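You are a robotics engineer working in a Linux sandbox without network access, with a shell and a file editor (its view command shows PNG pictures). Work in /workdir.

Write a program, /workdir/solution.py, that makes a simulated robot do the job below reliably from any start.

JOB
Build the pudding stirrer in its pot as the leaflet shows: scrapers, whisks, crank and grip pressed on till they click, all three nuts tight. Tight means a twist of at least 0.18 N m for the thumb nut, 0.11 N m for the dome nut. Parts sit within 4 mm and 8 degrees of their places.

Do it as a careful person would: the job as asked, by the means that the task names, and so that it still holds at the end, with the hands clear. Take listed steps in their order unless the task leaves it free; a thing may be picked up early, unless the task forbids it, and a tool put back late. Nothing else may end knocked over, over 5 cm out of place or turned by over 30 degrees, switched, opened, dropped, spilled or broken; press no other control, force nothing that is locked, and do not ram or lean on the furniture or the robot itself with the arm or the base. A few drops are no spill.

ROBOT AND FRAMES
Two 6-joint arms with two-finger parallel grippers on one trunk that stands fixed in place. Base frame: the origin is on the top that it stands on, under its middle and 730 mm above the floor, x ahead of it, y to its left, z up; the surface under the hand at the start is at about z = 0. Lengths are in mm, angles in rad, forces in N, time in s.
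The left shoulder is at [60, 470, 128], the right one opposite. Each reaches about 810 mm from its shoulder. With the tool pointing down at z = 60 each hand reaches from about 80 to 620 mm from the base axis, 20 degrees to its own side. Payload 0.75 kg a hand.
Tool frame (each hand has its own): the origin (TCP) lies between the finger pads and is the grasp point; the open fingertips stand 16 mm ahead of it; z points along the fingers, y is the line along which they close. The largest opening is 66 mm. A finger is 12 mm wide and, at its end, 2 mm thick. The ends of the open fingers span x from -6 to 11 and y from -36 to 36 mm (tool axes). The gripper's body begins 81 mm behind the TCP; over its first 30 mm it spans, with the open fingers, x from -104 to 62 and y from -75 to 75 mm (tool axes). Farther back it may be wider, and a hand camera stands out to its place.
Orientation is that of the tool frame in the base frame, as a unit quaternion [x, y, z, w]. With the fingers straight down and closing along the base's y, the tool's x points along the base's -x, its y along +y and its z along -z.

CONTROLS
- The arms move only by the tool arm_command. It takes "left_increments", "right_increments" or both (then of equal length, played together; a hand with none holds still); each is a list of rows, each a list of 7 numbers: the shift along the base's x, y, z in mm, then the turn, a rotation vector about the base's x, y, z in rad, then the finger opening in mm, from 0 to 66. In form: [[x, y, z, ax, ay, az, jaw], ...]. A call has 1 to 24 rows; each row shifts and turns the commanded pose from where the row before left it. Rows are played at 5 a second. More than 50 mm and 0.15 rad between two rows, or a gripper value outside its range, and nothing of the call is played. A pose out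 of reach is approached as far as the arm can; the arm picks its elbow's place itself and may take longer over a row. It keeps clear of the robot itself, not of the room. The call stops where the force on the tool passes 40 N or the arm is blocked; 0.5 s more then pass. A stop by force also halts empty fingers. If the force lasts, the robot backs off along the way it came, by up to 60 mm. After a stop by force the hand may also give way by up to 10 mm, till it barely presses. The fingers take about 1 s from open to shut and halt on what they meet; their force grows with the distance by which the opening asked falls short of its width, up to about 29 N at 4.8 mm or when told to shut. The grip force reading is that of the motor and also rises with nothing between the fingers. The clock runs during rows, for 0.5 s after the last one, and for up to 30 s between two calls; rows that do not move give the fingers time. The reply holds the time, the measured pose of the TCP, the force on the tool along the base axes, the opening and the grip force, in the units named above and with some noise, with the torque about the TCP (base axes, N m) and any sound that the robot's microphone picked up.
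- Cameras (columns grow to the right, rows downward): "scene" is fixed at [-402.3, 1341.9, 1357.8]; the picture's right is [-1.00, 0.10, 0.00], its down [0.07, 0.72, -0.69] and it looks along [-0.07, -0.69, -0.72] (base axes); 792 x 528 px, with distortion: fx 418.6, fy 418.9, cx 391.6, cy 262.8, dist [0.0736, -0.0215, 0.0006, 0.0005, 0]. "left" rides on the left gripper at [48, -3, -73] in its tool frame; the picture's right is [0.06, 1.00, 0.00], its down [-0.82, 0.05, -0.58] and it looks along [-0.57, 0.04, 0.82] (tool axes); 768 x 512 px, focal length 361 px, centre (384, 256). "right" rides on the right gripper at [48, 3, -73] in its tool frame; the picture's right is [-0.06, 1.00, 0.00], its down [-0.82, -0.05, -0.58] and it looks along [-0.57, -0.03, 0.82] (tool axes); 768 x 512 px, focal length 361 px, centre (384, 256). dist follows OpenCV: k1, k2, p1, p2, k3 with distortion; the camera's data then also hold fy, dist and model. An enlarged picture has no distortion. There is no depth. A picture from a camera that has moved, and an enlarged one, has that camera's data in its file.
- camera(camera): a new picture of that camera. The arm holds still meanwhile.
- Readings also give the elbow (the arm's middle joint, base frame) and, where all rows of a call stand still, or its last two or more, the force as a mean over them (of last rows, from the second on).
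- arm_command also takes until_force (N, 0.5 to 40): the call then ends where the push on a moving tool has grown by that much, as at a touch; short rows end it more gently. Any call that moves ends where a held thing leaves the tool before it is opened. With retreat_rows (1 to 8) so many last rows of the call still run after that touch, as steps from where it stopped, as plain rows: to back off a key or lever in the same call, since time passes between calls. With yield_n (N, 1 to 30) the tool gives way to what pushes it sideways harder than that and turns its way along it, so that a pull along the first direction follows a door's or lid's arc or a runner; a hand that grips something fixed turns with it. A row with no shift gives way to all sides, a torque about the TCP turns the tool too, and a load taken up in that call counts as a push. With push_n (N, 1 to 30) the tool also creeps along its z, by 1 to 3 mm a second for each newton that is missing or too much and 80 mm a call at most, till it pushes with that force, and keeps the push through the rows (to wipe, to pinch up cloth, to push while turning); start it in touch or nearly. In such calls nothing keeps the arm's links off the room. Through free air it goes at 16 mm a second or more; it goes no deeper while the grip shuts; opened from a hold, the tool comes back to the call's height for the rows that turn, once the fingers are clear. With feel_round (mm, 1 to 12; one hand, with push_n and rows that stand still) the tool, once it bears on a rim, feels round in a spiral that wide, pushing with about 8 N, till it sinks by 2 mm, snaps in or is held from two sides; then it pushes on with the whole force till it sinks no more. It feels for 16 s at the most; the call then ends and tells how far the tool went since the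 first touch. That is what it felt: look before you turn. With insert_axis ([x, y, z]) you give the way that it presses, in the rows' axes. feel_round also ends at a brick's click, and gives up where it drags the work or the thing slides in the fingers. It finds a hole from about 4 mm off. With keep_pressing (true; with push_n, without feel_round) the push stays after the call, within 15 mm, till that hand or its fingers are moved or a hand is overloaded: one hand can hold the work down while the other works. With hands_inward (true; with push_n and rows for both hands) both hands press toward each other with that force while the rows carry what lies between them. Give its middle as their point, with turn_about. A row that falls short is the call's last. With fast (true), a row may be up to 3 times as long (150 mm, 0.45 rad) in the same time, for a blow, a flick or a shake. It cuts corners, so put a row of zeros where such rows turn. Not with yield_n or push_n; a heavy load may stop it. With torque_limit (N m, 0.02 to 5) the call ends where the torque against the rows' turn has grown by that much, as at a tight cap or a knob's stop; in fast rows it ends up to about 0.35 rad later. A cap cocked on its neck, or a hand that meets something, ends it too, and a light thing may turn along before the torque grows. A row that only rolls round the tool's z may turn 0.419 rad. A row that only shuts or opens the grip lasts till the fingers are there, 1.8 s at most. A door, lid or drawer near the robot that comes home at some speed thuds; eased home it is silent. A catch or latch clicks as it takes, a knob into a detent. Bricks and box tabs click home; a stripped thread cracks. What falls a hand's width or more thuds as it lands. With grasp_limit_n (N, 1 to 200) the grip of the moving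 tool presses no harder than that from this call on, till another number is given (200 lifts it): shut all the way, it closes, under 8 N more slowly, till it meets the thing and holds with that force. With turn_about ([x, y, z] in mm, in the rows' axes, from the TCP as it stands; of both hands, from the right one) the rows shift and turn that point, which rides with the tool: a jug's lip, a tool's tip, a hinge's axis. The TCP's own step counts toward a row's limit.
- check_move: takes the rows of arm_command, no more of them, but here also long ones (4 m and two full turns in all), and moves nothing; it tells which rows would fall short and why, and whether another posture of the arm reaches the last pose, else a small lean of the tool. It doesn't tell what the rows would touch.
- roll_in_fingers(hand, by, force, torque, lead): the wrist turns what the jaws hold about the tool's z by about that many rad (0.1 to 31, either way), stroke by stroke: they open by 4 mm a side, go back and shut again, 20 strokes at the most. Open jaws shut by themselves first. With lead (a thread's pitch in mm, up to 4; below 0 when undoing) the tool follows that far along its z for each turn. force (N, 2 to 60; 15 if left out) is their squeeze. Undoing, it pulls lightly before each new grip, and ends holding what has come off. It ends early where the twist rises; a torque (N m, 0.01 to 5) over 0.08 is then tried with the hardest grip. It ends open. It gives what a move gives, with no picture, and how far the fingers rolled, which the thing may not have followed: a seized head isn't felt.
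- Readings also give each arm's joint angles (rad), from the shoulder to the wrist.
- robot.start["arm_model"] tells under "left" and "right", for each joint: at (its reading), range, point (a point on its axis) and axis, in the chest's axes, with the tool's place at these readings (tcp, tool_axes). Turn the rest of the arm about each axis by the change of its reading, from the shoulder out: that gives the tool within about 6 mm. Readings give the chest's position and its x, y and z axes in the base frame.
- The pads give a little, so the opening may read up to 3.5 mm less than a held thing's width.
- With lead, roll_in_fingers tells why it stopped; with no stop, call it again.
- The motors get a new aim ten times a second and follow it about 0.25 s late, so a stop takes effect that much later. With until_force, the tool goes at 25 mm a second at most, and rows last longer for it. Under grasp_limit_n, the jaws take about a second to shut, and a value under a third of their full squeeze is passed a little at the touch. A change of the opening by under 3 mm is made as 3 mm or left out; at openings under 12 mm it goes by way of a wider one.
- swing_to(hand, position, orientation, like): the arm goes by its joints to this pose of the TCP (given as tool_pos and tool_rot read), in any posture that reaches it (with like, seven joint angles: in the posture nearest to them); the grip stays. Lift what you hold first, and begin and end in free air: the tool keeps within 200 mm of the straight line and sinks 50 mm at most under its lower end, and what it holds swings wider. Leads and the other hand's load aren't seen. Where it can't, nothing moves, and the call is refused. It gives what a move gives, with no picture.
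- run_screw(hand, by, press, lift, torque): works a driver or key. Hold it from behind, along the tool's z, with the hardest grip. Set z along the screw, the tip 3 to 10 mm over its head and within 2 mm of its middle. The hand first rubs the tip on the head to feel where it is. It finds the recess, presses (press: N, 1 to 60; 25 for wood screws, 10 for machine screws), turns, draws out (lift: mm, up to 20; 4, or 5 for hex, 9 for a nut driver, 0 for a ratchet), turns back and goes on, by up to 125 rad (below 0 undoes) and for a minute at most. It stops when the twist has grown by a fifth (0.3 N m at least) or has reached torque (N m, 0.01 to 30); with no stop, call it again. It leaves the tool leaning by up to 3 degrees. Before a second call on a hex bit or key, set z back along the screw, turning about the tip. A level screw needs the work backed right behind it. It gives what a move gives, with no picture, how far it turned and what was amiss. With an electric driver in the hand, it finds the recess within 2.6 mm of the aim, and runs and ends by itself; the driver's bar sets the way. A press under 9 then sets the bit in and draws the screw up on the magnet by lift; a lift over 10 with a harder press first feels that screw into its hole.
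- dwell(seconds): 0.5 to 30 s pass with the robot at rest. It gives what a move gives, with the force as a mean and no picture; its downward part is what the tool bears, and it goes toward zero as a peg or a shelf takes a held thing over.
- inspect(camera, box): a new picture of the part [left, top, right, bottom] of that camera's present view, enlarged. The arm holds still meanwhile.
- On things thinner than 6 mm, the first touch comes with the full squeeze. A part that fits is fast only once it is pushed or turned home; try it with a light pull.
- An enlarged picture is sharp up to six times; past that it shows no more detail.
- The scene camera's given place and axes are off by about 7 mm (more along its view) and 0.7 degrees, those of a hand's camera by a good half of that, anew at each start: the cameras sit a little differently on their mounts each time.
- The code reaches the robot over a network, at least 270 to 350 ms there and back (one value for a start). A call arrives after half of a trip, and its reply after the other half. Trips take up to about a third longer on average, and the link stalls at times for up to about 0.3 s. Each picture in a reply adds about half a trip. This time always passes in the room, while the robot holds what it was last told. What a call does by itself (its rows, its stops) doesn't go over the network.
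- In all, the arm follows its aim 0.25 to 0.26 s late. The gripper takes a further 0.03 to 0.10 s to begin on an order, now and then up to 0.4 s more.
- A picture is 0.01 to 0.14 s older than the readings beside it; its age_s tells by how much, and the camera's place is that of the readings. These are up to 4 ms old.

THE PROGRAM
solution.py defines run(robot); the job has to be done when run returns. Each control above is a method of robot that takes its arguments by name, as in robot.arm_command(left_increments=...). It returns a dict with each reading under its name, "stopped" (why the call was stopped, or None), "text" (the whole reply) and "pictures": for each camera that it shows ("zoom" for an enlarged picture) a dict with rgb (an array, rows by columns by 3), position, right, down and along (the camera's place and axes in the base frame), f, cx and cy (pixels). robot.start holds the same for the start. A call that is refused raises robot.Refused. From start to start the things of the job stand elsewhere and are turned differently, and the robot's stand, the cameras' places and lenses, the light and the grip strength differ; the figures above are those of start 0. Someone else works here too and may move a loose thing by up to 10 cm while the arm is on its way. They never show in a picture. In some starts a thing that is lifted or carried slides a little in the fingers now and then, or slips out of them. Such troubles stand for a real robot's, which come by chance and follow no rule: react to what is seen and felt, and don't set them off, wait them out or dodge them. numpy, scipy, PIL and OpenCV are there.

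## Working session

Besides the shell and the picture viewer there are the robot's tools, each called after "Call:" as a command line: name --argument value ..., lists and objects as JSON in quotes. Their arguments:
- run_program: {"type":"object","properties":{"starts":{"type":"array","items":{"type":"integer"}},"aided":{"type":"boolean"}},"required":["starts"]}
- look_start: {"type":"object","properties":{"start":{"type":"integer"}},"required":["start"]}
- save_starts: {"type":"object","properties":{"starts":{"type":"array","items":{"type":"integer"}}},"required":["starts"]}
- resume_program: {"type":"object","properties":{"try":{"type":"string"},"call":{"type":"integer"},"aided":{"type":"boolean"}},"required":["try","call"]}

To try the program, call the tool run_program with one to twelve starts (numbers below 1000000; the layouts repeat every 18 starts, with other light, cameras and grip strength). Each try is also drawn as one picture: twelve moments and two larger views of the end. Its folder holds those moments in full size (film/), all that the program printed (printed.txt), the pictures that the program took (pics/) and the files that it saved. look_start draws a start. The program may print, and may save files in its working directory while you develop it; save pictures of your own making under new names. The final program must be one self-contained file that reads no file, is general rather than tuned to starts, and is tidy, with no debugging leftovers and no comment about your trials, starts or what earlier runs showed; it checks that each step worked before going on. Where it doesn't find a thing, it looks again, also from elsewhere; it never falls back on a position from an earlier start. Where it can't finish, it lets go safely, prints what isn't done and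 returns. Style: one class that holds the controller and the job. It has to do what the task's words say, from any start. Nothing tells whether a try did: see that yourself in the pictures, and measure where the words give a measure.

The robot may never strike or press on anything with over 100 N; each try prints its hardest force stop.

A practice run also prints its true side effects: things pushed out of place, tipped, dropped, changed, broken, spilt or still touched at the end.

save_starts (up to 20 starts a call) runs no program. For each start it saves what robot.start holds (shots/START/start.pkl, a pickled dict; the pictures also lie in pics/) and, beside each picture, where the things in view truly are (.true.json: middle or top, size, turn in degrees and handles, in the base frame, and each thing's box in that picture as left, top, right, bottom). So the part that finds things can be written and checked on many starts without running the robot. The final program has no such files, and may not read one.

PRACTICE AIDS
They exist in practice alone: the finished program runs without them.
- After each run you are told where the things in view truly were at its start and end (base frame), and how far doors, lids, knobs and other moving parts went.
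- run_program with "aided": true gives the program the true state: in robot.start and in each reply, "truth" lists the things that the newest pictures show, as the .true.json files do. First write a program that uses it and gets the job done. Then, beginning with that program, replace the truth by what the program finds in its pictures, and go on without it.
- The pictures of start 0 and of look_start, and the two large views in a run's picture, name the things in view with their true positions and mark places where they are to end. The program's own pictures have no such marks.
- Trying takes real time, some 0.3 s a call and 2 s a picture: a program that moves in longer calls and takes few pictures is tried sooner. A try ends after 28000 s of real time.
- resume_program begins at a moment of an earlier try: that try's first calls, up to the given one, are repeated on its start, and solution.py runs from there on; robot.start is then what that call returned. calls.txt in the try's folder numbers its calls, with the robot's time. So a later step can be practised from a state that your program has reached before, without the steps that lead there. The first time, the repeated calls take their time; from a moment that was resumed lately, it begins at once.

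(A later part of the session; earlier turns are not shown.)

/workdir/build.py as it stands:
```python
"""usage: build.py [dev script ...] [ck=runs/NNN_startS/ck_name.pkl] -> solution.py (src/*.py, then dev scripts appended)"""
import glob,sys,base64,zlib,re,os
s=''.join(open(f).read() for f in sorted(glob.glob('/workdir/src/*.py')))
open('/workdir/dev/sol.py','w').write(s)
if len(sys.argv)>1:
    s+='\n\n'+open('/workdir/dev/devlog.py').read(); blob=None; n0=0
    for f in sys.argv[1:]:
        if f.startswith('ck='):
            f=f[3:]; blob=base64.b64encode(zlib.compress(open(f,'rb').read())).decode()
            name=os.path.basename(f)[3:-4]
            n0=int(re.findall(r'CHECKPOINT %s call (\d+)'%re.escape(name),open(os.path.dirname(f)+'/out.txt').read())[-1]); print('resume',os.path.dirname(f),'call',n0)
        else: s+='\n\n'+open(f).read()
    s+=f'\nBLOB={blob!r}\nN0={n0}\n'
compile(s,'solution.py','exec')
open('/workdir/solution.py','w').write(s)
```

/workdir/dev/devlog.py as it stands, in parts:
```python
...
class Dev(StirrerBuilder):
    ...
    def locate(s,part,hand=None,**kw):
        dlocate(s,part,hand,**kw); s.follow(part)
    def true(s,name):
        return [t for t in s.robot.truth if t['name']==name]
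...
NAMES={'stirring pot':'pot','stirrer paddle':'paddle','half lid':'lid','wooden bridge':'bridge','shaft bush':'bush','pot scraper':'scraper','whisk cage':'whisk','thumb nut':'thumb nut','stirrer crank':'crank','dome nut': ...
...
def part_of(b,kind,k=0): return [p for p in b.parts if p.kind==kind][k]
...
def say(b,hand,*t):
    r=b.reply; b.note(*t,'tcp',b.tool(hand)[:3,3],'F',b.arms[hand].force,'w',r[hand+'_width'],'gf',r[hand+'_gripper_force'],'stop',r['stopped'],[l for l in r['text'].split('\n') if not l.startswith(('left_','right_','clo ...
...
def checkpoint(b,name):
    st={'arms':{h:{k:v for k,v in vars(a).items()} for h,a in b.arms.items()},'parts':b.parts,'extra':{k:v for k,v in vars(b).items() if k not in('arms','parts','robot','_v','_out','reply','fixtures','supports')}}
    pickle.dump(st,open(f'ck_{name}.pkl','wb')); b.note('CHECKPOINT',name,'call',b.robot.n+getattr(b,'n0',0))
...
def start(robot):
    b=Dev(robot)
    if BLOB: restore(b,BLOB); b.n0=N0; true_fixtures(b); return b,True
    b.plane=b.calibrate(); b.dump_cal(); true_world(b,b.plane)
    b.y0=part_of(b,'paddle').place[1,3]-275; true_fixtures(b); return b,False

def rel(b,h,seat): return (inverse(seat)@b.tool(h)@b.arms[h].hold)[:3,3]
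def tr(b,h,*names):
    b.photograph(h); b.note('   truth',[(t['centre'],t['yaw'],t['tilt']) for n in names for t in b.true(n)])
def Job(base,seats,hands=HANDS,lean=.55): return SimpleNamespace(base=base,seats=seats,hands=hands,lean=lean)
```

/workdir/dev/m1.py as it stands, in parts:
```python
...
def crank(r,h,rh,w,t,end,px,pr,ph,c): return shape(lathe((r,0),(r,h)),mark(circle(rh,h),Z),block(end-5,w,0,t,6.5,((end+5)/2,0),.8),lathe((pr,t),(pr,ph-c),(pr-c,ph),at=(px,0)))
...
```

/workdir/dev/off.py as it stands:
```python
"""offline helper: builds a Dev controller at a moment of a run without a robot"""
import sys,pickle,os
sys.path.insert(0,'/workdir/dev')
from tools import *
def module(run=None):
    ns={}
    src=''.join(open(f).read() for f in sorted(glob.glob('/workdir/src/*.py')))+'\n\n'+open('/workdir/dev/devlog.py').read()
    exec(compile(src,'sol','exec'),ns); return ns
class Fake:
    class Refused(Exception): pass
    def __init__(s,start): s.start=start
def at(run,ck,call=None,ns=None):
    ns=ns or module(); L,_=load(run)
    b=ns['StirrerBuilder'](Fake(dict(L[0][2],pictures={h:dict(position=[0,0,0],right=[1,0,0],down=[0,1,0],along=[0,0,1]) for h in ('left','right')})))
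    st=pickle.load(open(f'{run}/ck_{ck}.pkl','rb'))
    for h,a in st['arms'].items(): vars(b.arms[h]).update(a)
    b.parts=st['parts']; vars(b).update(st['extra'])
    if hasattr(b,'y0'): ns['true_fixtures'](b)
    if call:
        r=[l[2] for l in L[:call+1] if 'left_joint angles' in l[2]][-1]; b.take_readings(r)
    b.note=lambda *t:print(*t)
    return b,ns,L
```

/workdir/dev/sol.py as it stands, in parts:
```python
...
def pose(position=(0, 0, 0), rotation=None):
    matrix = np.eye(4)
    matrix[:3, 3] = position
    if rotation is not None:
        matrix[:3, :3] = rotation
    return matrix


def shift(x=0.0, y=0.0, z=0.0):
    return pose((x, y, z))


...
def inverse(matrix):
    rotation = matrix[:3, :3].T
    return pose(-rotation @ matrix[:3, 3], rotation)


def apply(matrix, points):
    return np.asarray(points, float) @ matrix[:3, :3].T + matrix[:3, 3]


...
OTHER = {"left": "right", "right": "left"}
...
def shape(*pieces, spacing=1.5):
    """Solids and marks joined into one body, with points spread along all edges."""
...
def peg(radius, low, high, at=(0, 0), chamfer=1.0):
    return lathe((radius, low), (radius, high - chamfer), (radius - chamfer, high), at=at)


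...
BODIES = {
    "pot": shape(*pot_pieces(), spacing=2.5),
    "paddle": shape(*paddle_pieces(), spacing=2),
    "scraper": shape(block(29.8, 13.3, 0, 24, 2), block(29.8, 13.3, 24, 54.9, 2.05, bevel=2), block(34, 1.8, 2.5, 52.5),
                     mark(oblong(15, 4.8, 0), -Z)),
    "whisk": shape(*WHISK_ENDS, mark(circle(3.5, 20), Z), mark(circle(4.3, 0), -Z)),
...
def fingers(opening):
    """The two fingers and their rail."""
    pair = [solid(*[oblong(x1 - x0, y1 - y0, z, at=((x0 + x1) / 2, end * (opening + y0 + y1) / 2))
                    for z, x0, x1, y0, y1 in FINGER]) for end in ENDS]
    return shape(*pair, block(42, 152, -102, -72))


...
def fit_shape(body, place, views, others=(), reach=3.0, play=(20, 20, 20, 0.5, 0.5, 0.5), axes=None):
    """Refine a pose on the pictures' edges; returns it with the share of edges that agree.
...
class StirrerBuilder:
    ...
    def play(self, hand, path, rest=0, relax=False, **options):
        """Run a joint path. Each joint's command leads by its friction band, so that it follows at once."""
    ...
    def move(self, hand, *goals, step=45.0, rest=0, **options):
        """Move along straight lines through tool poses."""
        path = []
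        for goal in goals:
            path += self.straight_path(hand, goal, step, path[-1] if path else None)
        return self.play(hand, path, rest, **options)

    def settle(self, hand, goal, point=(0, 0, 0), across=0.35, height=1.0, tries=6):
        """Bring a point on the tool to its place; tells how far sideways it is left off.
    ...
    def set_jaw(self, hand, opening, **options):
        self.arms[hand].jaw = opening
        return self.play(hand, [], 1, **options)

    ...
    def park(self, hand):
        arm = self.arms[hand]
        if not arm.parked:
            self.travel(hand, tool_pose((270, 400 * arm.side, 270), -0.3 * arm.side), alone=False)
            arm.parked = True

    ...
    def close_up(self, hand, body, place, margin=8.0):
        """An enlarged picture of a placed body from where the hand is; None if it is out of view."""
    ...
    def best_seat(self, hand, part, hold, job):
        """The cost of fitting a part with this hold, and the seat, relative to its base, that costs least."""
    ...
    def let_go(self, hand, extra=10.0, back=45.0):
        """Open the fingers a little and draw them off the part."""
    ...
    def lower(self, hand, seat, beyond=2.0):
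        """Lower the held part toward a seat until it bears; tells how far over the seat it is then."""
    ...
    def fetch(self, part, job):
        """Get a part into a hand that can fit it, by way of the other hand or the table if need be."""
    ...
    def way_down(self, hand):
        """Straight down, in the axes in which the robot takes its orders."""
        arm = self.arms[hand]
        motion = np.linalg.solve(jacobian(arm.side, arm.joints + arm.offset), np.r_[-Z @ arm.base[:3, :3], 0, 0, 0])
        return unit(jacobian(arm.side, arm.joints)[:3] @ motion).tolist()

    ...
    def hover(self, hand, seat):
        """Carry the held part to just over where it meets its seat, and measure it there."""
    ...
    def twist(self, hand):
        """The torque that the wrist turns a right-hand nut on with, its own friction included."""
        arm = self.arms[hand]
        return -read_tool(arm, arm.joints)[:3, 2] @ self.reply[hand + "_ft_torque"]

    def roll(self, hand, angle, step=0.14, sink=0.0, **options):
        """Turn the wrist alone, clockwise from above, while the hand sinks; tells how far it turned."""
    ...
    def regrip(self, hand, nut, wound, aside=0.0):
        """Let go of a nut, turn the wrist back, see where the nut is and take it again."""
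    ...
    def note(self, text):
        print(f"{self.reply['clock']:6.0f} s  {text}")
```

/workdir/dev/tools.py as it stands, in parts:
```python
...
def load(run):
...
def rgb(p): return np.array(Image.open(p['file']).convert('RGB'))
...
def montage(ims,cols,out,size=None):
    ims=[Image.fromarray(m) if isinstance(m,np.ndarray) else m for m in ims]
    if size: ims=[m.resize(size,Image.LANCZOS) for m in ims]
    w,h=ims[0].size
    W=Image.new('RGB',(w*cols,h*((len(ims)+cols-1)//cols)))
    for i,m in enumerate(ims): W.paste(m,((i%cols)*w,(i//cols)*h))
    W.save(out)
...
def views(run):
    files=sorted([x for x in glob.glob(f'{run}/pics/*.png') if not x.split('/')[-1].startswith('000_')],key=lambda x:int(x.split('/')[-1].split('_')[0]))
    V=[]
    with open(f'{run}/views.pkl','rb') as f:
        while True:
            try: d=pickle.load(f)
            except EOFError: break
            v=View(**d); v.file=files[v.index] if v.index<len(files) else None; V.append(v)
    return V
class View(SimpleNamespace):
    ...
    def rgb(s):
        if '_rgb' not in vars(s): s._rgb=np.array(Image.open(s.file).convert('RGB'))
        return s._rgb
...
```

```bash
cd /workdir && ls pics pics/cu | head -80; python3 -c "
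import json
d=json.load(open('shots/4/pics/000_scene.true.json'))
print({k:v for k,v in d.items() if k!='things'})
for t in d['things']: print(t)
"
```

```text
pics:
cu
m.png
m0.png
m1.png
m2.png

pics/cu:
0.png
1.png
10.png
11.png
12.png
13.png
14.png
2.png
3.png
4.png
5.png
6.png
7.png
8.png
9.png
a.png
b.png
crank.png
lid.png
scr.png
small.png
whisk.png
{'time_s': 0.0}
{'name': 'stirring pot', 'centre': [365.0, 15.0, 52.0], 'size': [272.0, 170.0, 103.0], 'yaw': -90.0, 'tilt': 0, 'foot_top_z': [0.0, 103.0], 'box': [149, 257, 201, 294]}
{'name': 'stirrer paddle', 'centre': [435.0, 290.0, 71.0], 'size': [154.0, 154.0, 122.0], 'yaw': -45.0, 'tilt': 0, 'foot_top_z': [10.0, 132.0], 'box': [109, 305, 155, 343]}
{'name': 'half lid', 'centre': [418.0, -277.0, 22.0], 'size': [168.0, 68.0, 24.0], 'yaw': 1.0, 'tilt': 0, 'foot_top_z': [10.0, 35.0], 'box': [171, 231, 207, 241]}
{'name': 'half lid', 'centre': [409.0, -420.0, 22.0], 'size': [168.0, 68.0, 24.0], 'yaw': -36.0, 'tilt': 0, 'foot_top_z': [10.0, 35.0], 'box': [188, 211, 215, 225]}
{'name': 'wooden bridge', 'centre': [363.0, -194.0, 24.0], 'size': [240.0, 32.0, 12.0], 'yaw': 1.0, 'tilt': 0, 'foot_top_z': [18.0, 30.0], 'box': [186, 241, 222, 248]}
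{'name': 'shaft bush', 'centre': [283.0, -473.0, 11.0], 'size': [32.0, 30.0, 21.0], 'yaw': 106.0, 'tilt': 180, 'foot_top_z': [0.0, 21.0], 'box': [224, 212, 232, 217]}
{'name': 'pot scraper', 'centre': [257.0, 437.0, 17.0], 'size': [30.0, 13.0, 55.0], 'yaw': -4.0, 'tilt': 90, 'foot_top_z': [10.0, 23.0], 'box': [161, 350, 178, 366]}
{'name': 'whisk cage', 'centre': [290.0, 349.0, 27.0], 'size': [34.0, 34.0, 62.0], 'yaw': 33.0, 'tilt': 90, 'foot_top_z': [10.0, 44.0], 'box': [161, 328, 174, 345]}
{'name': 'thumb nut', 'centre': [330.0, 230.0, 17.0], 'size': [27.0, 27.0, 14.0], 'yaw': -90.0, 'tilt': 0, 'foot_top_z': [10.0, 24.0], 'box': [164, 311, 174, 318]}
{'name': 'pot scraper', 'centre': [210.0, 171.0, 14.0], 'size': [30.0, 13.0, 55.0], 'yaw': 178.0, 'tilt': 73, 'foot_top_z': [0.0, 29.0], 'box': [205, 297, 214, 305]}
{'name': 'whisk cage', 'centre': [314.0, 475.0, 17.0], 'size': [34.0, 34.0, 62.0], 'yaw': 62.0, 'tilt': 90, 'foot_top_z': [0.0, 34.0], 'box': [137, 360, 156, 378]}
{'name': 'thumb nut', 'centre': [151.0, 200.0, 7.0], 'size': [27.0, 27.0, 14.0], 'yaw': -124.0, 'tilt': 0, 'foot_top_z': [0.0, 14.0], 'box': [217, 304, 225, 312]}
{'name': 'stirrer crank', 'centre': [294.0, -292.0, 27.0], 'size': [80.0, 23.0, 34.0], 'yaw': -89.0, 'tilt': 0, 'foot_top_z': [10.0, 44.0], 'box': [211, 225, 219, 240]}
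{'name': 'dome nut', 'centre': [173.0, -413.0, 10.0], 'size': [26.0, 26.0, 20.0], 'yaw': -164.0, 'tilt': 180, 'foot_top_z': [0.0, 20.0], 'box': [244, 217, 249, 222]}
{'name': 'wooden grip', 'centre': [115.0, -254.0, 12.0], 'size': [27.0, 27.0, 44.0], 'yaw': -160.0, 'tilt': 86, 'foot_top_z': [-8.0, 33.0], 'box': [249, 233, 256, 242]}
{'name': 'bridge board', 'centre': [364.0, -294.0, 9.0], 'size': [280.0, 310.0, 18.0], 'yaw': -89.0, 'tilt': 0, 'foot_top_z': [0.0, 18.0], 'box': [167, 218, 241, 255]}
```

```bash
cd /workdir/dev && cat > t22.py <<'E'
from tools import *
L,P=load('/workdir/runs/027_start4')
montage([rgb(P[i]) for i in (5,6,7,20,21,22,29,30,31)],3,'/workdir/pics/m.png',(640,427))
E
python3 t22.py; ls /workdir/runs
```

```text
002_start1
003_start0
004_start0
005_start0
006_start0
007_start4
007_start9
008_start9
009_start4
009_start9
010_start9
011_start0
012_start10
013_start3
014_start4
015_start4
016_start4
017_start4
018_start4
019_start4
020_start4
021_start4
022_start4
023_start4
024_start4
025_start4
026_start4
027_start4
028_start4
```

View /workdir/pics/m.png

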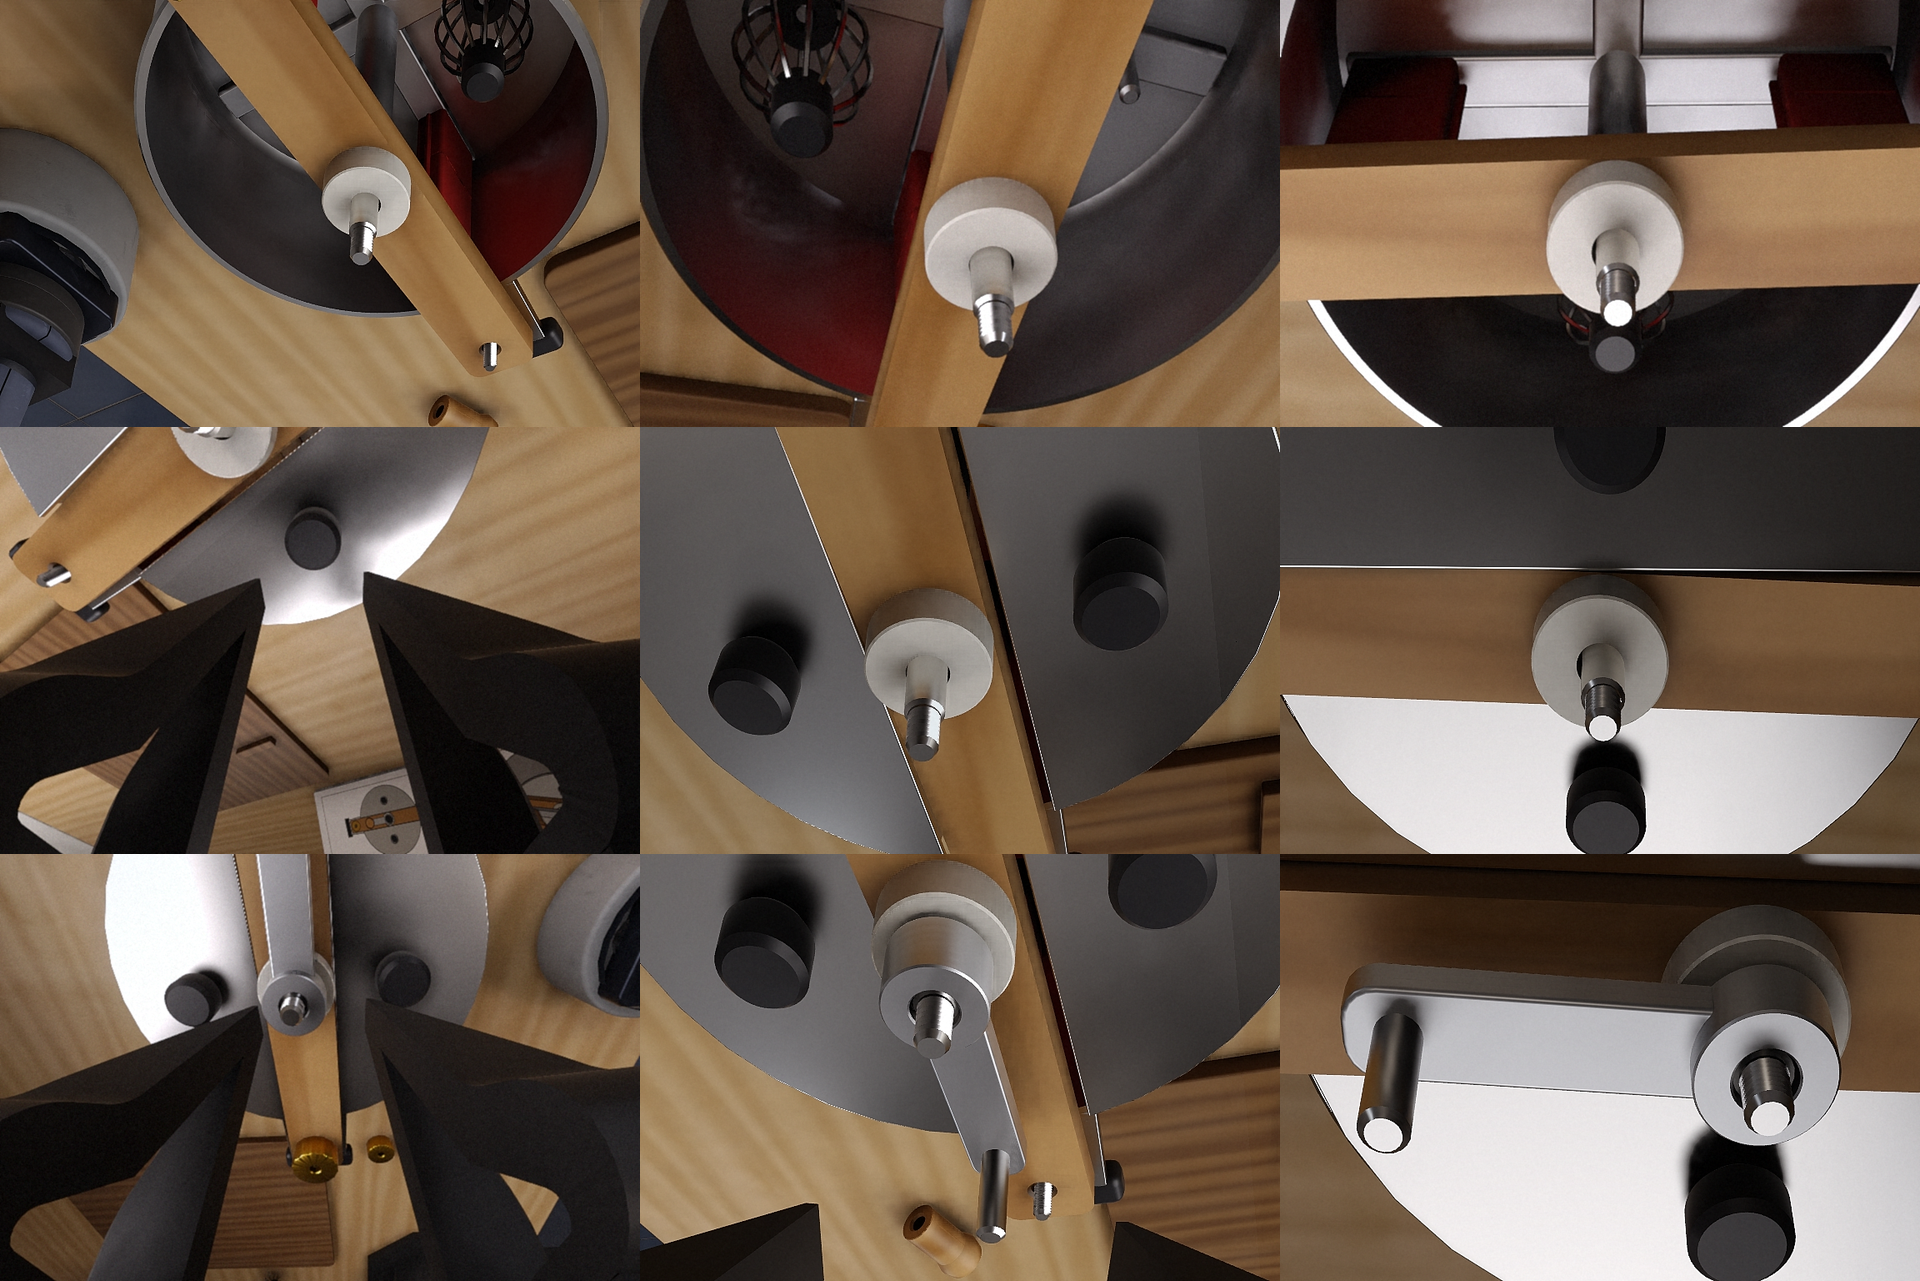

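View /workdir/pics/cu/crank.png

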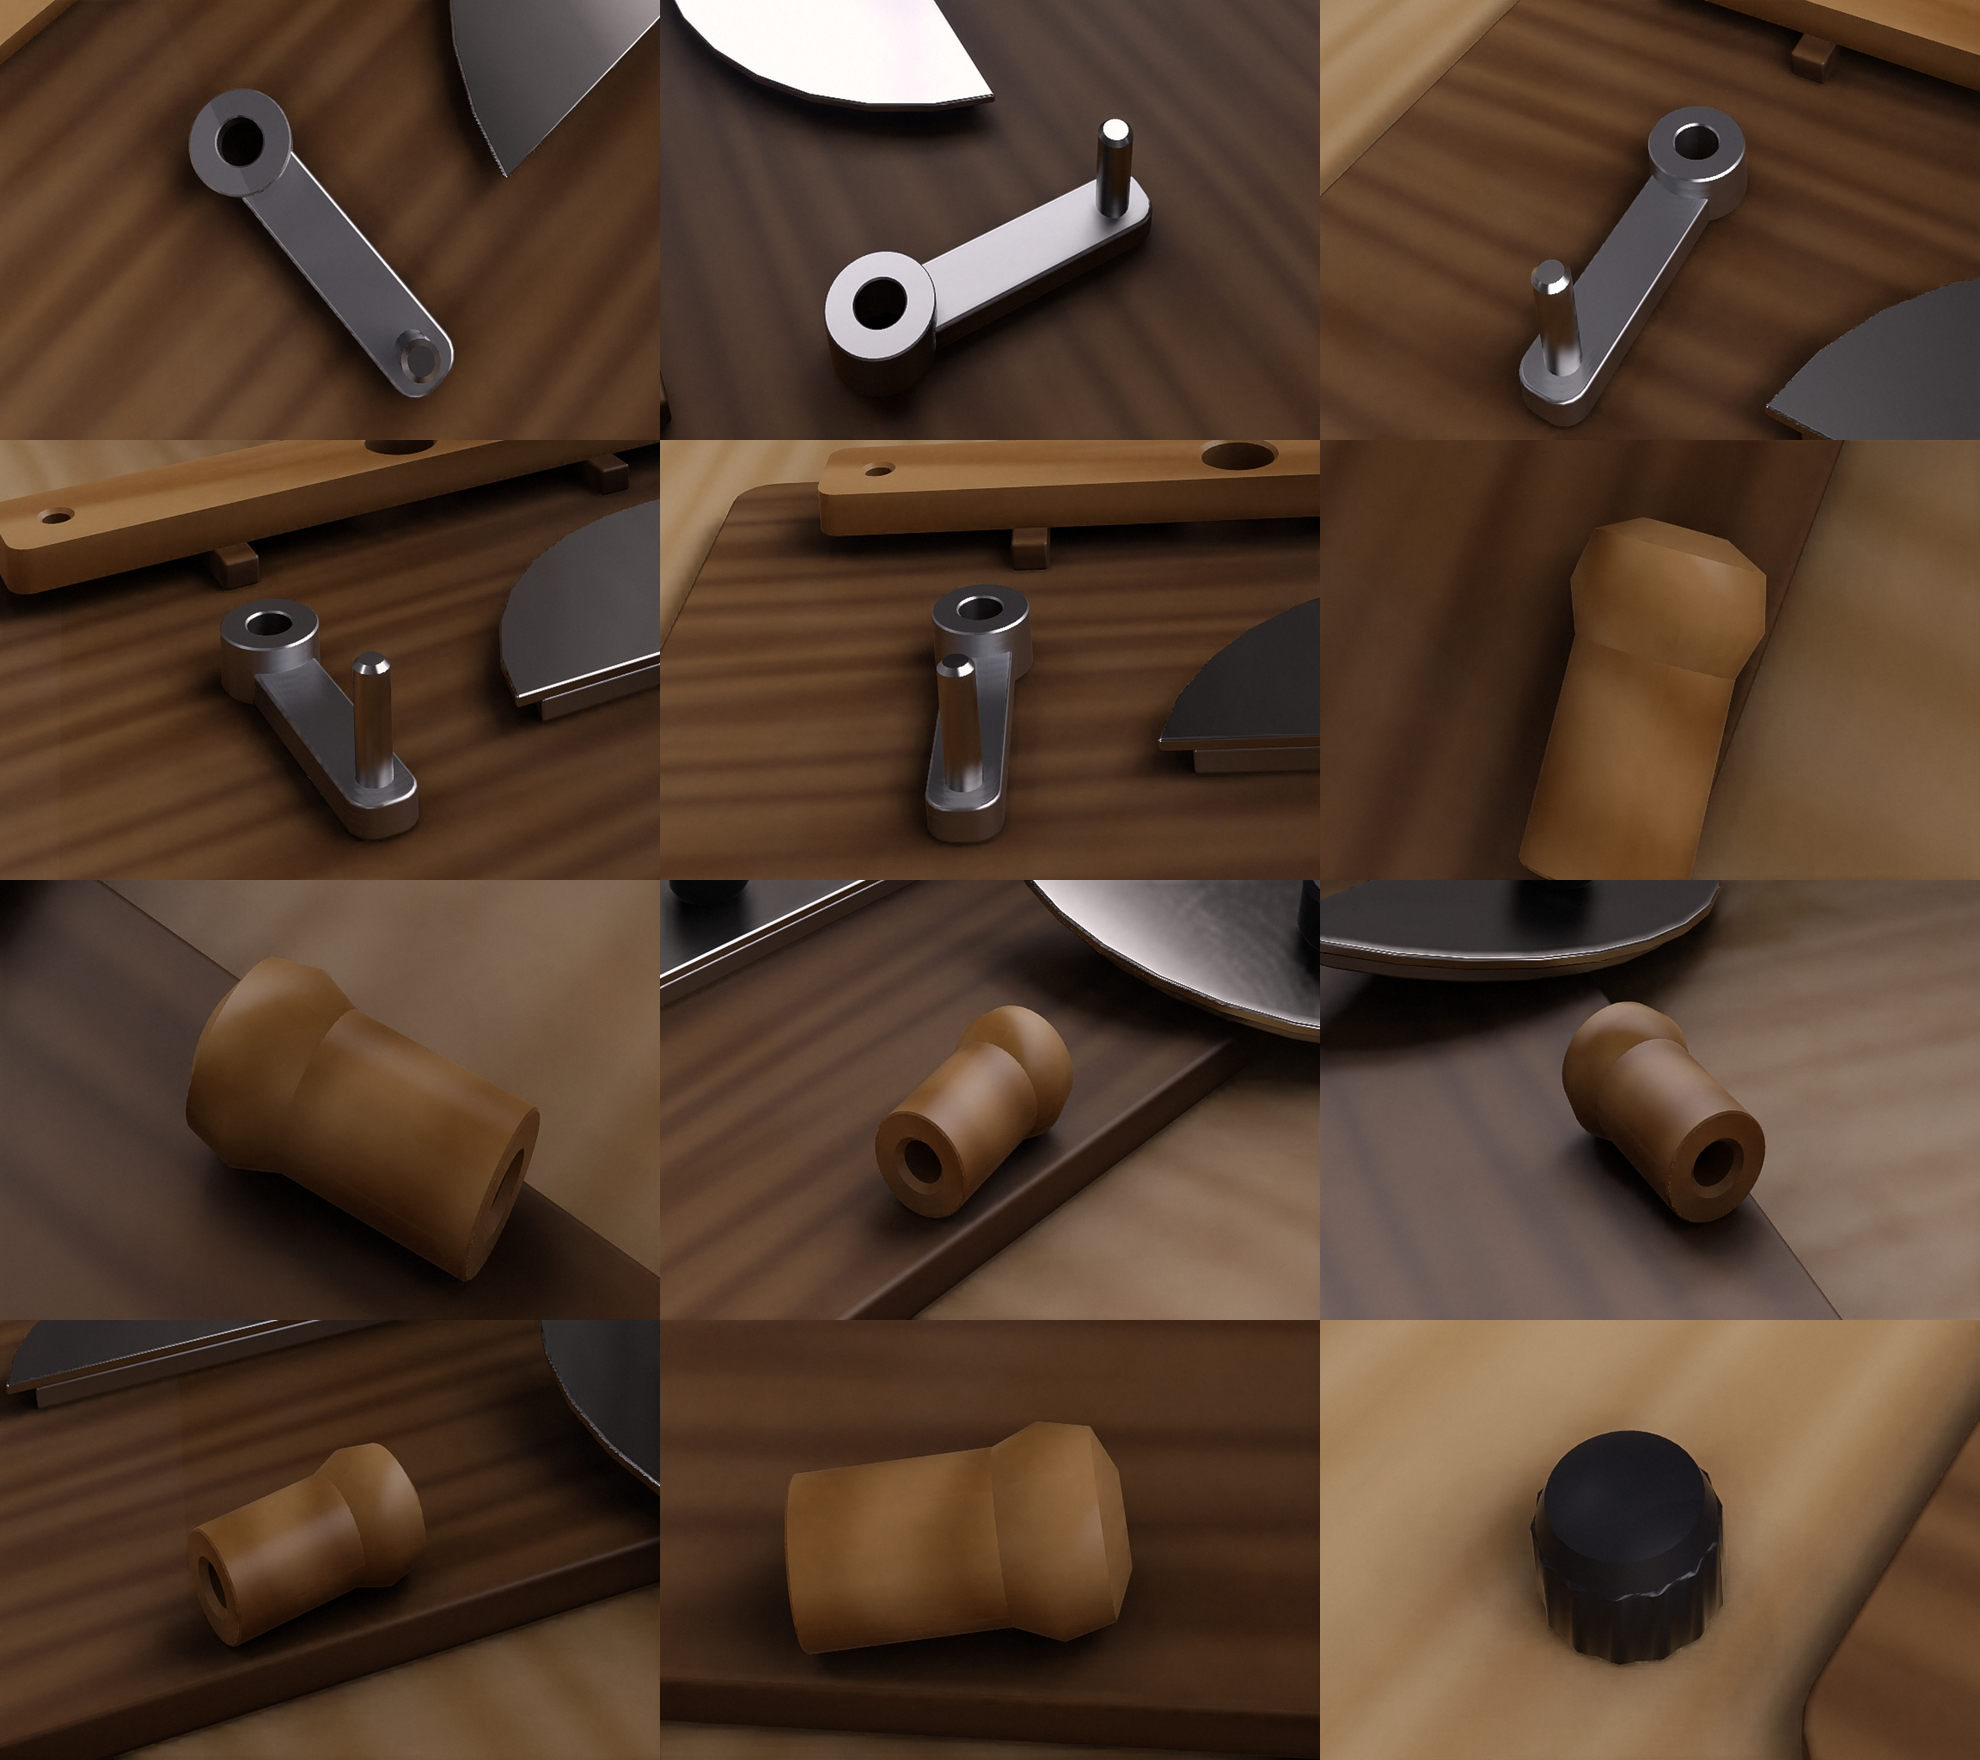

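```bash
cd /workdir/dev && cat meas.py; cat > t23.py <<'E'
from off import *
b,ns,L=at('/workdir/runs/027_start4','crank')
globals().update({k:v for k,v in ns.items() if not k.startswith('__')})
V=views('/workdir/runs/027_start4')
for v in V: v.fingers=[(fingers(w),t) for w,t in v.grips]
W=[v for v in V if v.index in(29,30,31)]
P={p.kind:p for p in b.parts}
cr=P['crank'].place
for k in ('crank','bush','bridge','pot'):
    pl,sc=fit_shape(BODIES[k],P[k].place,W,[(BODIES['crank'],cr)] if k!='crank' else [],reach=3); print(k,pl[:3,3],pl[:3,2],sc)
top=shape(peg(4,110,122.3)); pl,sc=fit_shape(top,pose(cr[:3,3]*(1,1,0)+(0,0,5)),W,[(BODIES['crank'],cr)],reach=3,play=(5,5,5,.01,.01,.01)); print('top',pl[:3,3],sc)
W=[v for v in V if v.index in(20,21,22)]
for k in ('bush','bridge'):
    pl,sc=fit_shape(BODIES[k],P[k].place,W,[],reach=3); print(k,pl[:3,3],pl[:3,2],sc)
top=shape(peg(4.9,98,110.3,chamfer=.6),peg(4,110,122.3)); pl,sc=fit_shape(top,pose(pl[:3,3]*(1,1,0)+(0,0,5)),W,[],reach=3,play=(5,5,5,.01,.01,.01)); print('top',pl[:3,3],sc)
for v in V:
    if v.index==28: print([t for t in v.truth if t['name'] in('stirrer crank','shaft bush','stirrer paddle')])
E
python3 t23.py
```

```text
from tools import *
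from sol import *
import sol
def load_views(run):
    V={v.index:v for v in views(run)}
    for v in V.values():
        v.fingers=[(fingers(w),t) for w,t in getattr(v,'grips',[])]
    return V
def overlay(body,place,v,others=(),crop=True,size=440,gamma=.65,mg=12):
    e=seen_edges(body,place,v,others,most=3000)
    im=((v.rgb/255)**gamma*255).astype(np.uint8)
    if len(e.pixels)==0: return cv2.resize(im,(size,size))
    lo,hi=e.pixels.min(0)-mg,e.pixels.max(0)+mg; c=(lo+hi)/2; r=(hi-lo).max()/2; s=size/(2*r)
    M=np.array([[-s,0,size/2+s*c[0]],[0,-s,size/2+s*c[1]]])
    im=cv2.warpAffine(im,M,(size,size),flags=cv2.INTER_CUBIC)
    for p in e.pixels@M[:,:2].T+M[:,2]: cv2.circle(im,tuple(int(round(x*16)) for x in p),10,(0,255,0),-1,cv2.LINE_AA,4)
    return im
def fit_params(make,par,cases,free=None,iters=5):
    """cases: [[place,views,play]]"""
    par=dict(par); free=list(free or par)
    for it,width in enumerate(np.geomspace(1.0,.18,iters)):
        body=make(**par); D=[]
        for n in free:
            b=make(**{**par,n:par[n]+1e-3}); assert b.edges.shape==body.edges.shape,n
            e=b.edges[body.owner]; D.append((e[:,0]+body.share[:,None]*(e[:,1]-e[:,0])-body.points)/1e-3)
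        D=np.array(D); H=np.eye(len(free))/1.0; g=np.zeros(len(free)); S=[]
        for c in cases:
            c[0],sc=fit_shape(body,c[0],c[1],reach=max(width*2,.5),play=c[2]); S.append(sc)
            A=[];r=[];W=[]
            for k,v in enumerate(c[1]):
                e=seen_edges(body,c[0],v,most=2000)
                if len(e.points)<5: continue
                J=np.stack([((project(v,e.points+.1*a)-e.pixels)*e.normals).sum(1)/.1/e.scale for a in np.eye(3)],1)
                off,st=edge_candidates(v,e,int(np.median(e.scale)*(3*width+.6))+3); off=off/e.scale[:,None]
                rows=np.zeros((len(J),len(free)+6+2*len(c[1])))
                rows[:,:len(free)]=np.einsum('pnj,nj->np',D[:,e.chosen]@c[0][:3,:3].T,J)
                rows[:,len(free):len(free)+6]=np.c_[J,np.cross(e.points-c[0][:3,3],J)]
                rows[:,len(free)+6+2*k:len(free)+8+2*k]=e.normals
                sp=np.maximum(width,1/e.scale); sh=np.zeros(2)
                for _ in range(4):
                    l=st*np.exp(-.5*((off-(e.normals@sh)[:,None])/sp[:,None])**2); j=l.argmax(1); i=np.arange(len(j))
                    w=l[i,j]/(l[i,j]+.25)*e.weights/sp**2*.3; o=off[i,j]
                    sh=np.linalg.solve(e.normals.T@(e.normals*w[:,None])+np.eye(2),e.normals.T@(w*o))
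                A.append(rows); r.append(o); W.append(w)
            A=np.vstack(A); r=np.concatenate(r); W=np.concatenate(W)
            M=A.T@(A*W[:,None])+np.diag(np.r_[np.zeros(len(free)),1/np.array(c[2],float)**2,np.full(2*len(c[1]),16)]); b=A.T@(W*r); n=len(free)
            K=np.linalg.solve(M[n:,n:],np.c_[M[n:,:n],b[n:]])
            H+=M[:n,:n]-M[:n,n:]@K[:,:n]; g+=b[:n]-M[:n,n:]@K[:,n]
        d=np.linalg.solve(H,g)
        for n,x in zip(free,d): par[n]+=x
    print({n:round(float(par[n]),2) for n in free},'sd',np.sqrt(np.diag(np.linalg.inv(H))),'scores',np.array(S))
    body=make(**par)
    for c in cases: print('   mid',apply(c[0],body.middle),'axis',c[0][:3,2],'yaw',round(np.degrees(heading(c[0][:3,0])),1))
    return par,body
def from_truth(t,middle):
    return pose(t[0])@turn(np.radians(t[1])*Z)@turn(np.radians(t[2])*X)@pose(-np.array(middle,float))
crank [200.25   3.29 103.49] [-0.12 -0.05  0.99] 0.15352020498374805
bush [210.51   3.94  78.48] [-0.34 -0.07  0.94] 0.1903803918354623
bridge [204.57   4.74  79.09] [-0.04  0.05  1.  ] 0.13499160186534234
pot [200.63   4.67   0.53] [0.04 0.02 1.  ] 0.10428223169437123
top [204.39   4.54   0.59] 0.24621457556239168
bush [209.41  -1.32  79.08] [-0.13  0.21  0.97] 0.3107393086066034
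bridge [203.97   0.9   77.7 ] [ 0.2  -0.08  0.98] 0.22033902502623834
top [207.24   3.09   8.36] 0.18818924075384905
[{'name': 'stirrer paddle', 'centre': [205.0, -1.0, 66.0], 'size': [154.0, 154.0, 122.0], 'yaw': -92.0, 'tilt': 0, 'foot_top_z': [5.0, 127.0]}, {'name': 'shaft bush', 'centre': [205.0, -1.0, 92.0], 'size': [32.0, 30.0, 21.0], 'yaw': 153.0, 'tilt': 0, 'foot_top_z': [81.0, 102.0]}, {'name': 'stirrer crank', 'centre': [203.0, -29.0, 121.0], 'size': [80.0, 23.0, 34.0], 'yaw': -92.0, 'tilt': 0, 'foot_top_z': [104.0, 138.0]}]
```

```bash
cd /workdir && ls runs/027_start4/pics | head -8; ls runs/027_start4/pics | tail -4; ls runs/016_start4/pics | head; ls runs/026_start4/pics | head -4;  ls runs/028_start4/pics
```

```text
537_left.json
537_left.png
540_zoom.json
540_zoom.png
561_left.json
561_left.png
564_zoom.json
564_zoom.png
704_zoom.json
704_zoom.png
711_left.json
711_left.png
106_zoom.json
106_zoom.png
108_zoom.json
108_zoom.png
112_zoom.json
112_zoom.png
125_zoom.json
125_zoom.png
128_zoom.json
128_zoom.png
537_left.json
537_left.png
540_zoom.json
540_zoom.png
671_right.json
671_right.png
```

```bash
cd /workdir/dev && python3 - <<'E'
s=open('tools.py').read()
s=s.replace("    pics=[]\n    k=0\n","    pics=[]\n    k=max(len(files)-sum(len(l[2]['pictures']) for l in L if l[0]!='start'),0)\n")
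s=s.replace("            v=View(**d); v.file=files[v.index] if v.index<len(files) else None; V.append(v)\n    return V","            V.append(View(**d))\n    k=max(len(files)-V[-1].index-1,0) if V else 0\n    for v in V: v.file=files[v.index+k] if v.index+k<len(files) else None\n    return V")
open('tools.py','w').write(s)
E
python3 t23.py
```

```text
crank [201.25   1.77 103.31] [-0.   -0.01  1.  ] 0.7863770053730056
bush [201.65   1.49  80.79] [-0. -0.  1.] 0.8043437046462468
bridge [202.8    0.09  78.65] [-0.01 -0.01  1.  ] 0.602739561153583
pot [202.19   4.35   3.67] [-0.01 -0.02  1.  ] 0.3482732920018927
top [201.48   1.82   4.51] 0.7133303549824364
bush [202.74   2.83  80.82] [-0. -0.  1.] 0.7362150917868662
bridge [202.47  -0.13  79.28] [-0. -0.  1.] 0.605085938467888
top [202.39   3.6    4.17] 0.5763896426733557
[{'name': 'stirrer paddle', 'centre': [205.0, -1.0, 66.0], 'size': [154.0, 154.0, 122.0], 'yaw': -92.0, 'tilt': 0, 'foot_top_z': [5.0, 127.0]}, {'name': 'shaft bush', 'centre': [205.0, -1.0, 92.0], 'size': [32.0, 30.0, 21.0], 'yaw': 153.0, 'tilt': 0, 'foot_top_z': [81.0, 102.0]}, {'name': 'stirrer crank', 'centre': [203.0, -29.0, 121.0], 'size': [80.0, 23.0, 34.0], 'yaw': -92.0, 'tilt': 0, 'foot_top_z': [104.0, 138.0]}]
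```

```bash
cd /workdir && cat > dev/r6.py <<'E'
TN={v:k for k,v in NAMES.items()}
def run(robot):
    b,resumed=start(robot)
    try:
        pot=part_of(b,'pot'); pad=part_of(b,'paddle'); h='right'; a=b.arms[h]; part=a.held
        goal=pad.place@shift(z=97.5)
        g=b.lower(h,goal); say(b,h,'low',rel(b,h,goal))
        for f in (12,18,24,30):
            b.play(h,[],10,push_n=f,insert_axis=b.way_down(h)); say(b,h,f,rel(b,h,goal))
            if 'heard' in b.reply['text']: break
        b.play(h,[],6,yield_n=1); say(b,h,'yield',rel(b,h,goal))
        b.set_jaw(h,34); say(b,h,'open',rel(b,h,goal)); tr(b,h,'stirrer crank','stirrer paddle')
    except Exception: b.note(traceback.format_exc())
E
python3 build.py dev/r6.py ck=runs/027_start4/ck_crankhover.pkl
```

```text
resume runs/027_start4 call 593
```

Call:
resume_program --try "027_start4" --call 593 --aided true

```text
start 4: the program ran to its end; ended at 1356 s after 9 calls; force stops 0; side effects: st bush is still touched; st crank is still touched; picture: runs/029_start4/film.png
truly, at the start (base frame, mm): stirring pot middle [365.0, 15.0, 52.0], turned -90.0 degrees; stirrer paddle middle [435.0, 290.0, 71.0], turned -45.0 degrees; half lid middle [418.0, -277.0, 22.0], turned 1.0 degrees; half lid middle [409.0, -420.0, 22.0], turned -36.0 degrees; wooden bridge middle [363.0, -194.0, 24.0], turned 1.0 degrees; shaft bush middle [283.0, -473.0, 11.0], turned 106.0 degrees; pot scraper middle [257.0, 437.0, 17.0], turned -4.0 degrees; whisk cage middle [290.0, 349.0, 27.0], turned 33.0 degrees; thumb nut middle [330.0, 230.0, 17.0], turned -90.0 degrees; pot scraper middle [210.0, 171.0, 14.0], turned 178.0 degrees; whisk cage middle [314.0, 475.0, 17.0], turned 62.0 degrees; thumb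 nut middle [151.0, 200.0, 7.0], turned -124.0 degrees; stirrer crank middle [294.0, -292.0, 27.0], turned -89.0 degrees; dome nut middle [173.0, -413.0, 10.0], turned -164.0 degrees; wooden grip middle [115.0, -254.0, 12.0], turned -160.0 degrees; bridge board middle [364.0, -294.0, 9.0], turned -89.0 degrees
truly, at the end (base frame, mm): stirring pot middle [206.0, 0.0, 52.0], turned -90.0 degrees; stirrer paddle middle [206.0, 1.0, 66.0], turned -92.0 degrees; half lid middle [155.0, 1.0, 92.0], turned 90.0 degrees; half lid middle [258.0, 3.0, 86.0], turned -89.0 degrees; wooden bridge middle [206.0, 0.0, 86.0], turned 90.0 degrees; shaft bush middle [206.0, 1.0, 92.0], turned 156.0 degrees; thumb nut middle [206.0, 104.0, 99.0], turned 78.0 degrees; whisk cage middle [309.0, 484.0, 17.0], turned 125.0 degrees; thumb nut middle [151.0, 200.0, 7.0], turned -124.0 degrees; stirrer crank middle [206.0, -27.0, 121.0], turned -91.0 degrees; dome nut middle [173.0, -413.0, 10.0], turned -164.0 degrees; wooden grip middle [115.0, -254.0, 12.0], turned -160.0 degrees; paddle board middle [365.0, 311.0, 5.0], turned -90.0 degrees; bridge board middle [364.0, -294.0, 9.0], turned -89.0 degrees; stirrer leaflet middle [637.0, 15.0, 133.0], turned -90.0 degrees
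```

```bash
cd /workdir && cat $(ls -d runs/* | tail -1)/out.txt
```

```text
[1 p0 1340s] lower gap 0.5 stopped in row 8 (right hand): the force on the tool changed by as much as was asked; the commanded pose now lies on the row's line, as far along as the tool got
[2 p0 1341s] lower gap 0.7 stopped in row 1 (right hand): the force on the tool changed by as much as was asked; the commanded pose now lies on the row's line, as far along as the tool got
[2 p0 1341s] low [ 0.64 -1.43  0.7 ] tcp [201.74   6.27 120.41] F [-0.6 -2.6  1.2] w 22.1 gf 33.2 stop stopped in row 1 (right hand): the force on the tool changed by as much as was asked; the commanded pose now lies on the row's line, as far along as the tool got ["stopped in row 1 (right hand): the force on the tool changed by as much as was asked; the commanded pose now lies on the row's line, as far along as the tool got"]
[3 p0 1344s] 12 [-0.15 -1.35 -1.75] tcp [201.84   6.75 118.01] F [-0.1  4.5 14.5] w 22.3 gf 33.1 stop None []
[4 p0 1347s] 18 [-0.6  -1.47 -1.99] tcp [201.69   7.01 117.81] F [-0.8  0.1 19.6] w 22.3 gf 33.0 stop None []
[5 p0 1350s] 24 [-0.7  -1.43 -1.96] tcp [201.67   6.99 117.85] F [-2.3 -3.7 24.5] w 22.3 gf 33.3 stop None []
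[6 p0 1352s] 30 [-0.89 -1.45 -1.95] tcp [201.62   7.07 117.87] F [-2.4 -5.3 32.3] w 22.3 gf 32.9 stop None []
[7 p0 1354s] yield [-0.99 -1.42 -1.93] tcp [201.65   7.17 117.9 ] F [-2.2 -5.7 32.3] w 22.3 gf 32.5 stop None []
[8 p0 1355s] open [-0.94  4.39 -1.48] tcp [207.25   7.06 118.65] F [-1.9 -9.7 26.6] w 34.0 gf 0.0 stop None []
[9 p1 1355s]    truth [([206.0, -27.0, 121.0], -91.0, 0), ([206.0, 1.0, 66.0], -92.0, 0)]
```

```bash
cd /workdir && cat > dev/r6.py <<'E'
TN={v:k for k,v in NAMES.items()}
def run(robot):
    b,resumed=start(robot)
    try:
        pot=part_of(b,'pot'); pad=part_of(b,'paddle'); h='right'; a=b.arms[h]; part=a.held
        goal=pad.place@shift(z=97.5)
        g=b.lower(h,goal); say(b,h,'low',rel(b,h,goal))
        b.let_go(h,10,25); v=b.close_up(h,BODIES['crank'],part.place); part.place,sc=fit_shape(BODIES['crank'],part.place,[v],[],2.5,(2,2,1,.01,.01,.05)); b.note(sc,part.place[:3,3])
        tool=pose(apply(part.place,(0,0,13.3)))@pose(rotation=b.tool(h)[:3,:3])@shift(-5.5,0,-16)
        b.set_jaw(h,15); b.settle(h,shift(z=4)@tool,(5.5,0,16),across=.8); say(b,h,'over',(inverse(tool)@b.tool(h))[:3,3]); tr(b,h,'stirrer crank')
        for f in (8,12,16,20,25,30):
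            b.play(h,[],10,push_n=f,insert_axis=b.way_down(h)); say(b,h,f,(inverse(tool)@b.tool(h))[:3,3])
            if 'heard' in b.reply['text']: break
        tr(b,h,'stirrer crank')
        b.move(h,shift(z=40)@b.tool(h),step=8); say(b,h,'up',(inverse(tool)@b.tool(h))[:3,3]); tr(b,h,'stirrer crank','stirrer paddle')
        part.base,part.seat=pad,shift(z=97.5); a.jaw=66; b.park(h); b.locate(part); b.note((inverse(pad.place)@part.place)[:3].ravel()); checkpoint(b,'crank')
    except Exception: b.note(traceback.format_exc())
E
python3 build.py dev/r6.py ck=runs/027_start4/ck_crankhover.pkl
```

```text
resume runs/027_start4 call 593
```

Call:
resume_program --try "027_start4" --call 593 --aided true

```text
start 4: the program ran to its end; ended at 1390 s after 27 calls; force stops 0; side effects: none; picture: runs/030_start4/film.png
truly, at the start (base frame, mm): stirring pot middle [365.0, 15.0, 52.0], turned -90.0 degrees; stirrer paddle middle [435.0, 290.0, 71.0], turned -45.0 degrees; half lid middle [418.0, -277.0, 22.0], turned 1.0 degrees; half lid middle [409.0, -420.0, 22.0], turned -36.0 degrees; wooden bridge middle [363.0, -194.0, 24.0], turned 1.0 degrees; shaft bush middle [283.0, -473.0, 11.0], turned 106.0 degrees; pot scraper middle [257.0, 437.0, 17.0], turned -4.0 degrees; whisk cage middle [290.0, 349.0, 27.0], turned 33.0 degrees; thumb nut middle [330.0, 230.0, 17.0], turned -90.0 degrees; pot scraper middle [210.0, 171.0, 14.0], turned 178.0 degrees; whisk cage middle [314.0, 475.0, 17.0], turned 62.0 degrees; thumb nut middle [151.0, 200.0, 7.0], turned -124.0 degrees; stirrer crank middle [294.0, -292.0, 27.0], turned -89.0 degrees; dome nut middle [173.0, -413.0, 10.0], turned -164.0 degrees; wooden grip middle [115.0,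 -254.0, 12.0], turned -160.0 degrees; bridge board middle [364.0, -294.0, 9.0], turned -89.0 degrees
truly, at the end (base frame, mm): stirring pot middle [206.0, 0.0, 52.0], turned -90.0 degrees; stirrer paddle middle [206.0, 1.0, 66.0], turned -92.0 degrees; half lid middle [155.0, 1.0, 92.0], turned 90.0 degrees; half lid middle [258.0, 3.0, 86.0], turned -89.0 degrees; wooden bridge middle [206.0, -1.0, 86.0], turned 90.0 degrees; shaft bush middle [206.0, 0.0, 92.0], turned 157.0 degrees; whisk cage middle [309.0, 484.0, 17.0], turned 125.0 degrees; thumb nut middle [151.0, 200.0, 7.0], turned -124.0 degrees; stirrer crank middle [206.0, -27.0, 119.0], turned -91.0 degrees; dome nut middle [173.0, -413.0, 10.0], turned -164.0 degrees; wooden grip middle [115.0, -254.0, 12.0], turned -160.0 degrees; bridge board middle [364.0, -294.0, 9.0], turned -89.0 degrees; paddle board middle [365.0, 311.0, 5.0], turned -90.0 degrees
```

```bash
cd /workdir && cat $(ls -d runs/* | tail -1)/out.txt
```

```text
[1 p0 1339s] lower gap 0.1 stopped in row 8 (right hand): the force on the tool changed by as much as was asked; the commanded pose now lies on the row's line, as far along as the tool got
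[2 p0 1341s] lower gap 0.8 stopped in row 1 (right hand): the force on the tool changed by as much as was asked; the commanded pose now lies on the row's line, as far along as the tool got
[2 p0 1341s] low [ 0.31 -1.17  0.76] tcp [201.96   6.55 120.49] F [0.7 3.2 3.1] w 22.1 gf 33.4 stop stopped in row 1 (right hand): the force on the tool changed by as much as was asked; the commanded pose now lies on the row's line, as far along as the tool got ["stopped in row 1 (right hand): the force on the tool changed by as much as was asked; the commanded pose now lies on the row's line, as far along as the tool got"]
[5 p1 1343s] 0.6228835555057335 [204.23   2.16 102.51]
[12 p1 1357s] over [ 1.31 -0.78 -3.13] tcp [202.94   7.63 134.67] F [0.1 0.7 2.2] w 15.1 gf 0.1 stop None []
[13 p2 1357s]    truth [([206.0, -27.0, 121.0], -90.0, 0)]
[14 p2 1360s] 8 [ 0.04 -0.66 -1.25] tcp [203.     8.79 132.71] F [-0.7  0.1 11.1] w 15.1 gf 0.1 stop None []
[15 p2 1363s] 12 [-0.06 -0.61 -1.24] tcp [202.95   8.89 132.69] F [ 0.4  4.5 15. ] w 15.1 gf 0.0 stop None []
[16 p2 1366s] 16 [-0.19 -0.57 -1.24] tcp [202.92   9.02 132.69] F [-0.2  0.9 19.8] w 15.1 gf 0.4 stop None []
[17 p2 1369s] 20 [ 0.07 -0.28  0.03] tcp [202.72   8.69 131.41] F [-1.4 -2.2 22.9] w 15.3 gf 0.5 stop None ['heard: snap']
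[18 p3 1369s]    truth [([206.0, -27.0, 119.0], -91.0, 0)]
[19 p3 1371s] up [  2.57  -1.43 -19.25] tcp [202.28   7.28 150.83] F [ -2.7 -11.3  -3.5] w 15.1 gf 0.0 stop None []
[20 p4 1371s]    truth [([206.0, -27.0, 119.0], -91.0, 0), ([206.0, 1.0, 66.0], -92.0, 0)]
[27 p7 1390s] locate crank [4, 5, 6] [202.66 -24.38 119.  ] [-0.   -0.01  1.  ] yaw -90.9 score [0.83]
[27 p7 1390s] [ 1.    0.02  0.01 -0.24 -0.02  1.    0.05 -0.28 -0.01 -0.05  1.   97.14]
[27 p7 1390s] CHECKPOINT crank call 620
```

```bash
cd /workdir && cat > dev/r7.py <<'E'
TN={v:k for k,v in NAMES.items()}
def run(robot):
    b,resumed=start(robot)
    try:
        pot=part_of(b,'pot'); pad=part_of(b,'paddle'); crank=part_of(b,'crank'); part=part_of(b,'dome nut')
        job=Job(crank,[shift(z=13.3)],lean=.1); h=b.fetch(part,job); a=b.arms[h]; b.park(OTHER[h])
        seat=b.best_seat(h,part,a.hold,job)[1]; goal=crank.place@seat
        b.hover(h,goal); b.lower(h,goal); tr(b,h,'dome nut','stirrer crank'); checkpoint(b,'domeon')
        b.roll(h,a.side*a.joints[5]+2.7,torque_limit=.1,sink=.5); say(b,h,'rolled',b.twist(h),rel(b,h,goal)); tr(b,h,'dome nut','stirrer crank')
        for k in range(4):
            b.regrip(h,part,2.7); t=b.roll(h,5.4,torque_limit=.1,sink=.8); say(b,h,'rolled',t,b.twist(h),rel(b,h,goal)); tr(b,h,'dome nut','stirrer crank')
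    except Exception: b.note(traceback.format_exc())
E
python3 build.py dev/r7.py ck=runs/030_start4/ck_crank.pkl
```

```text
resume runs/030_start4 call 620
```

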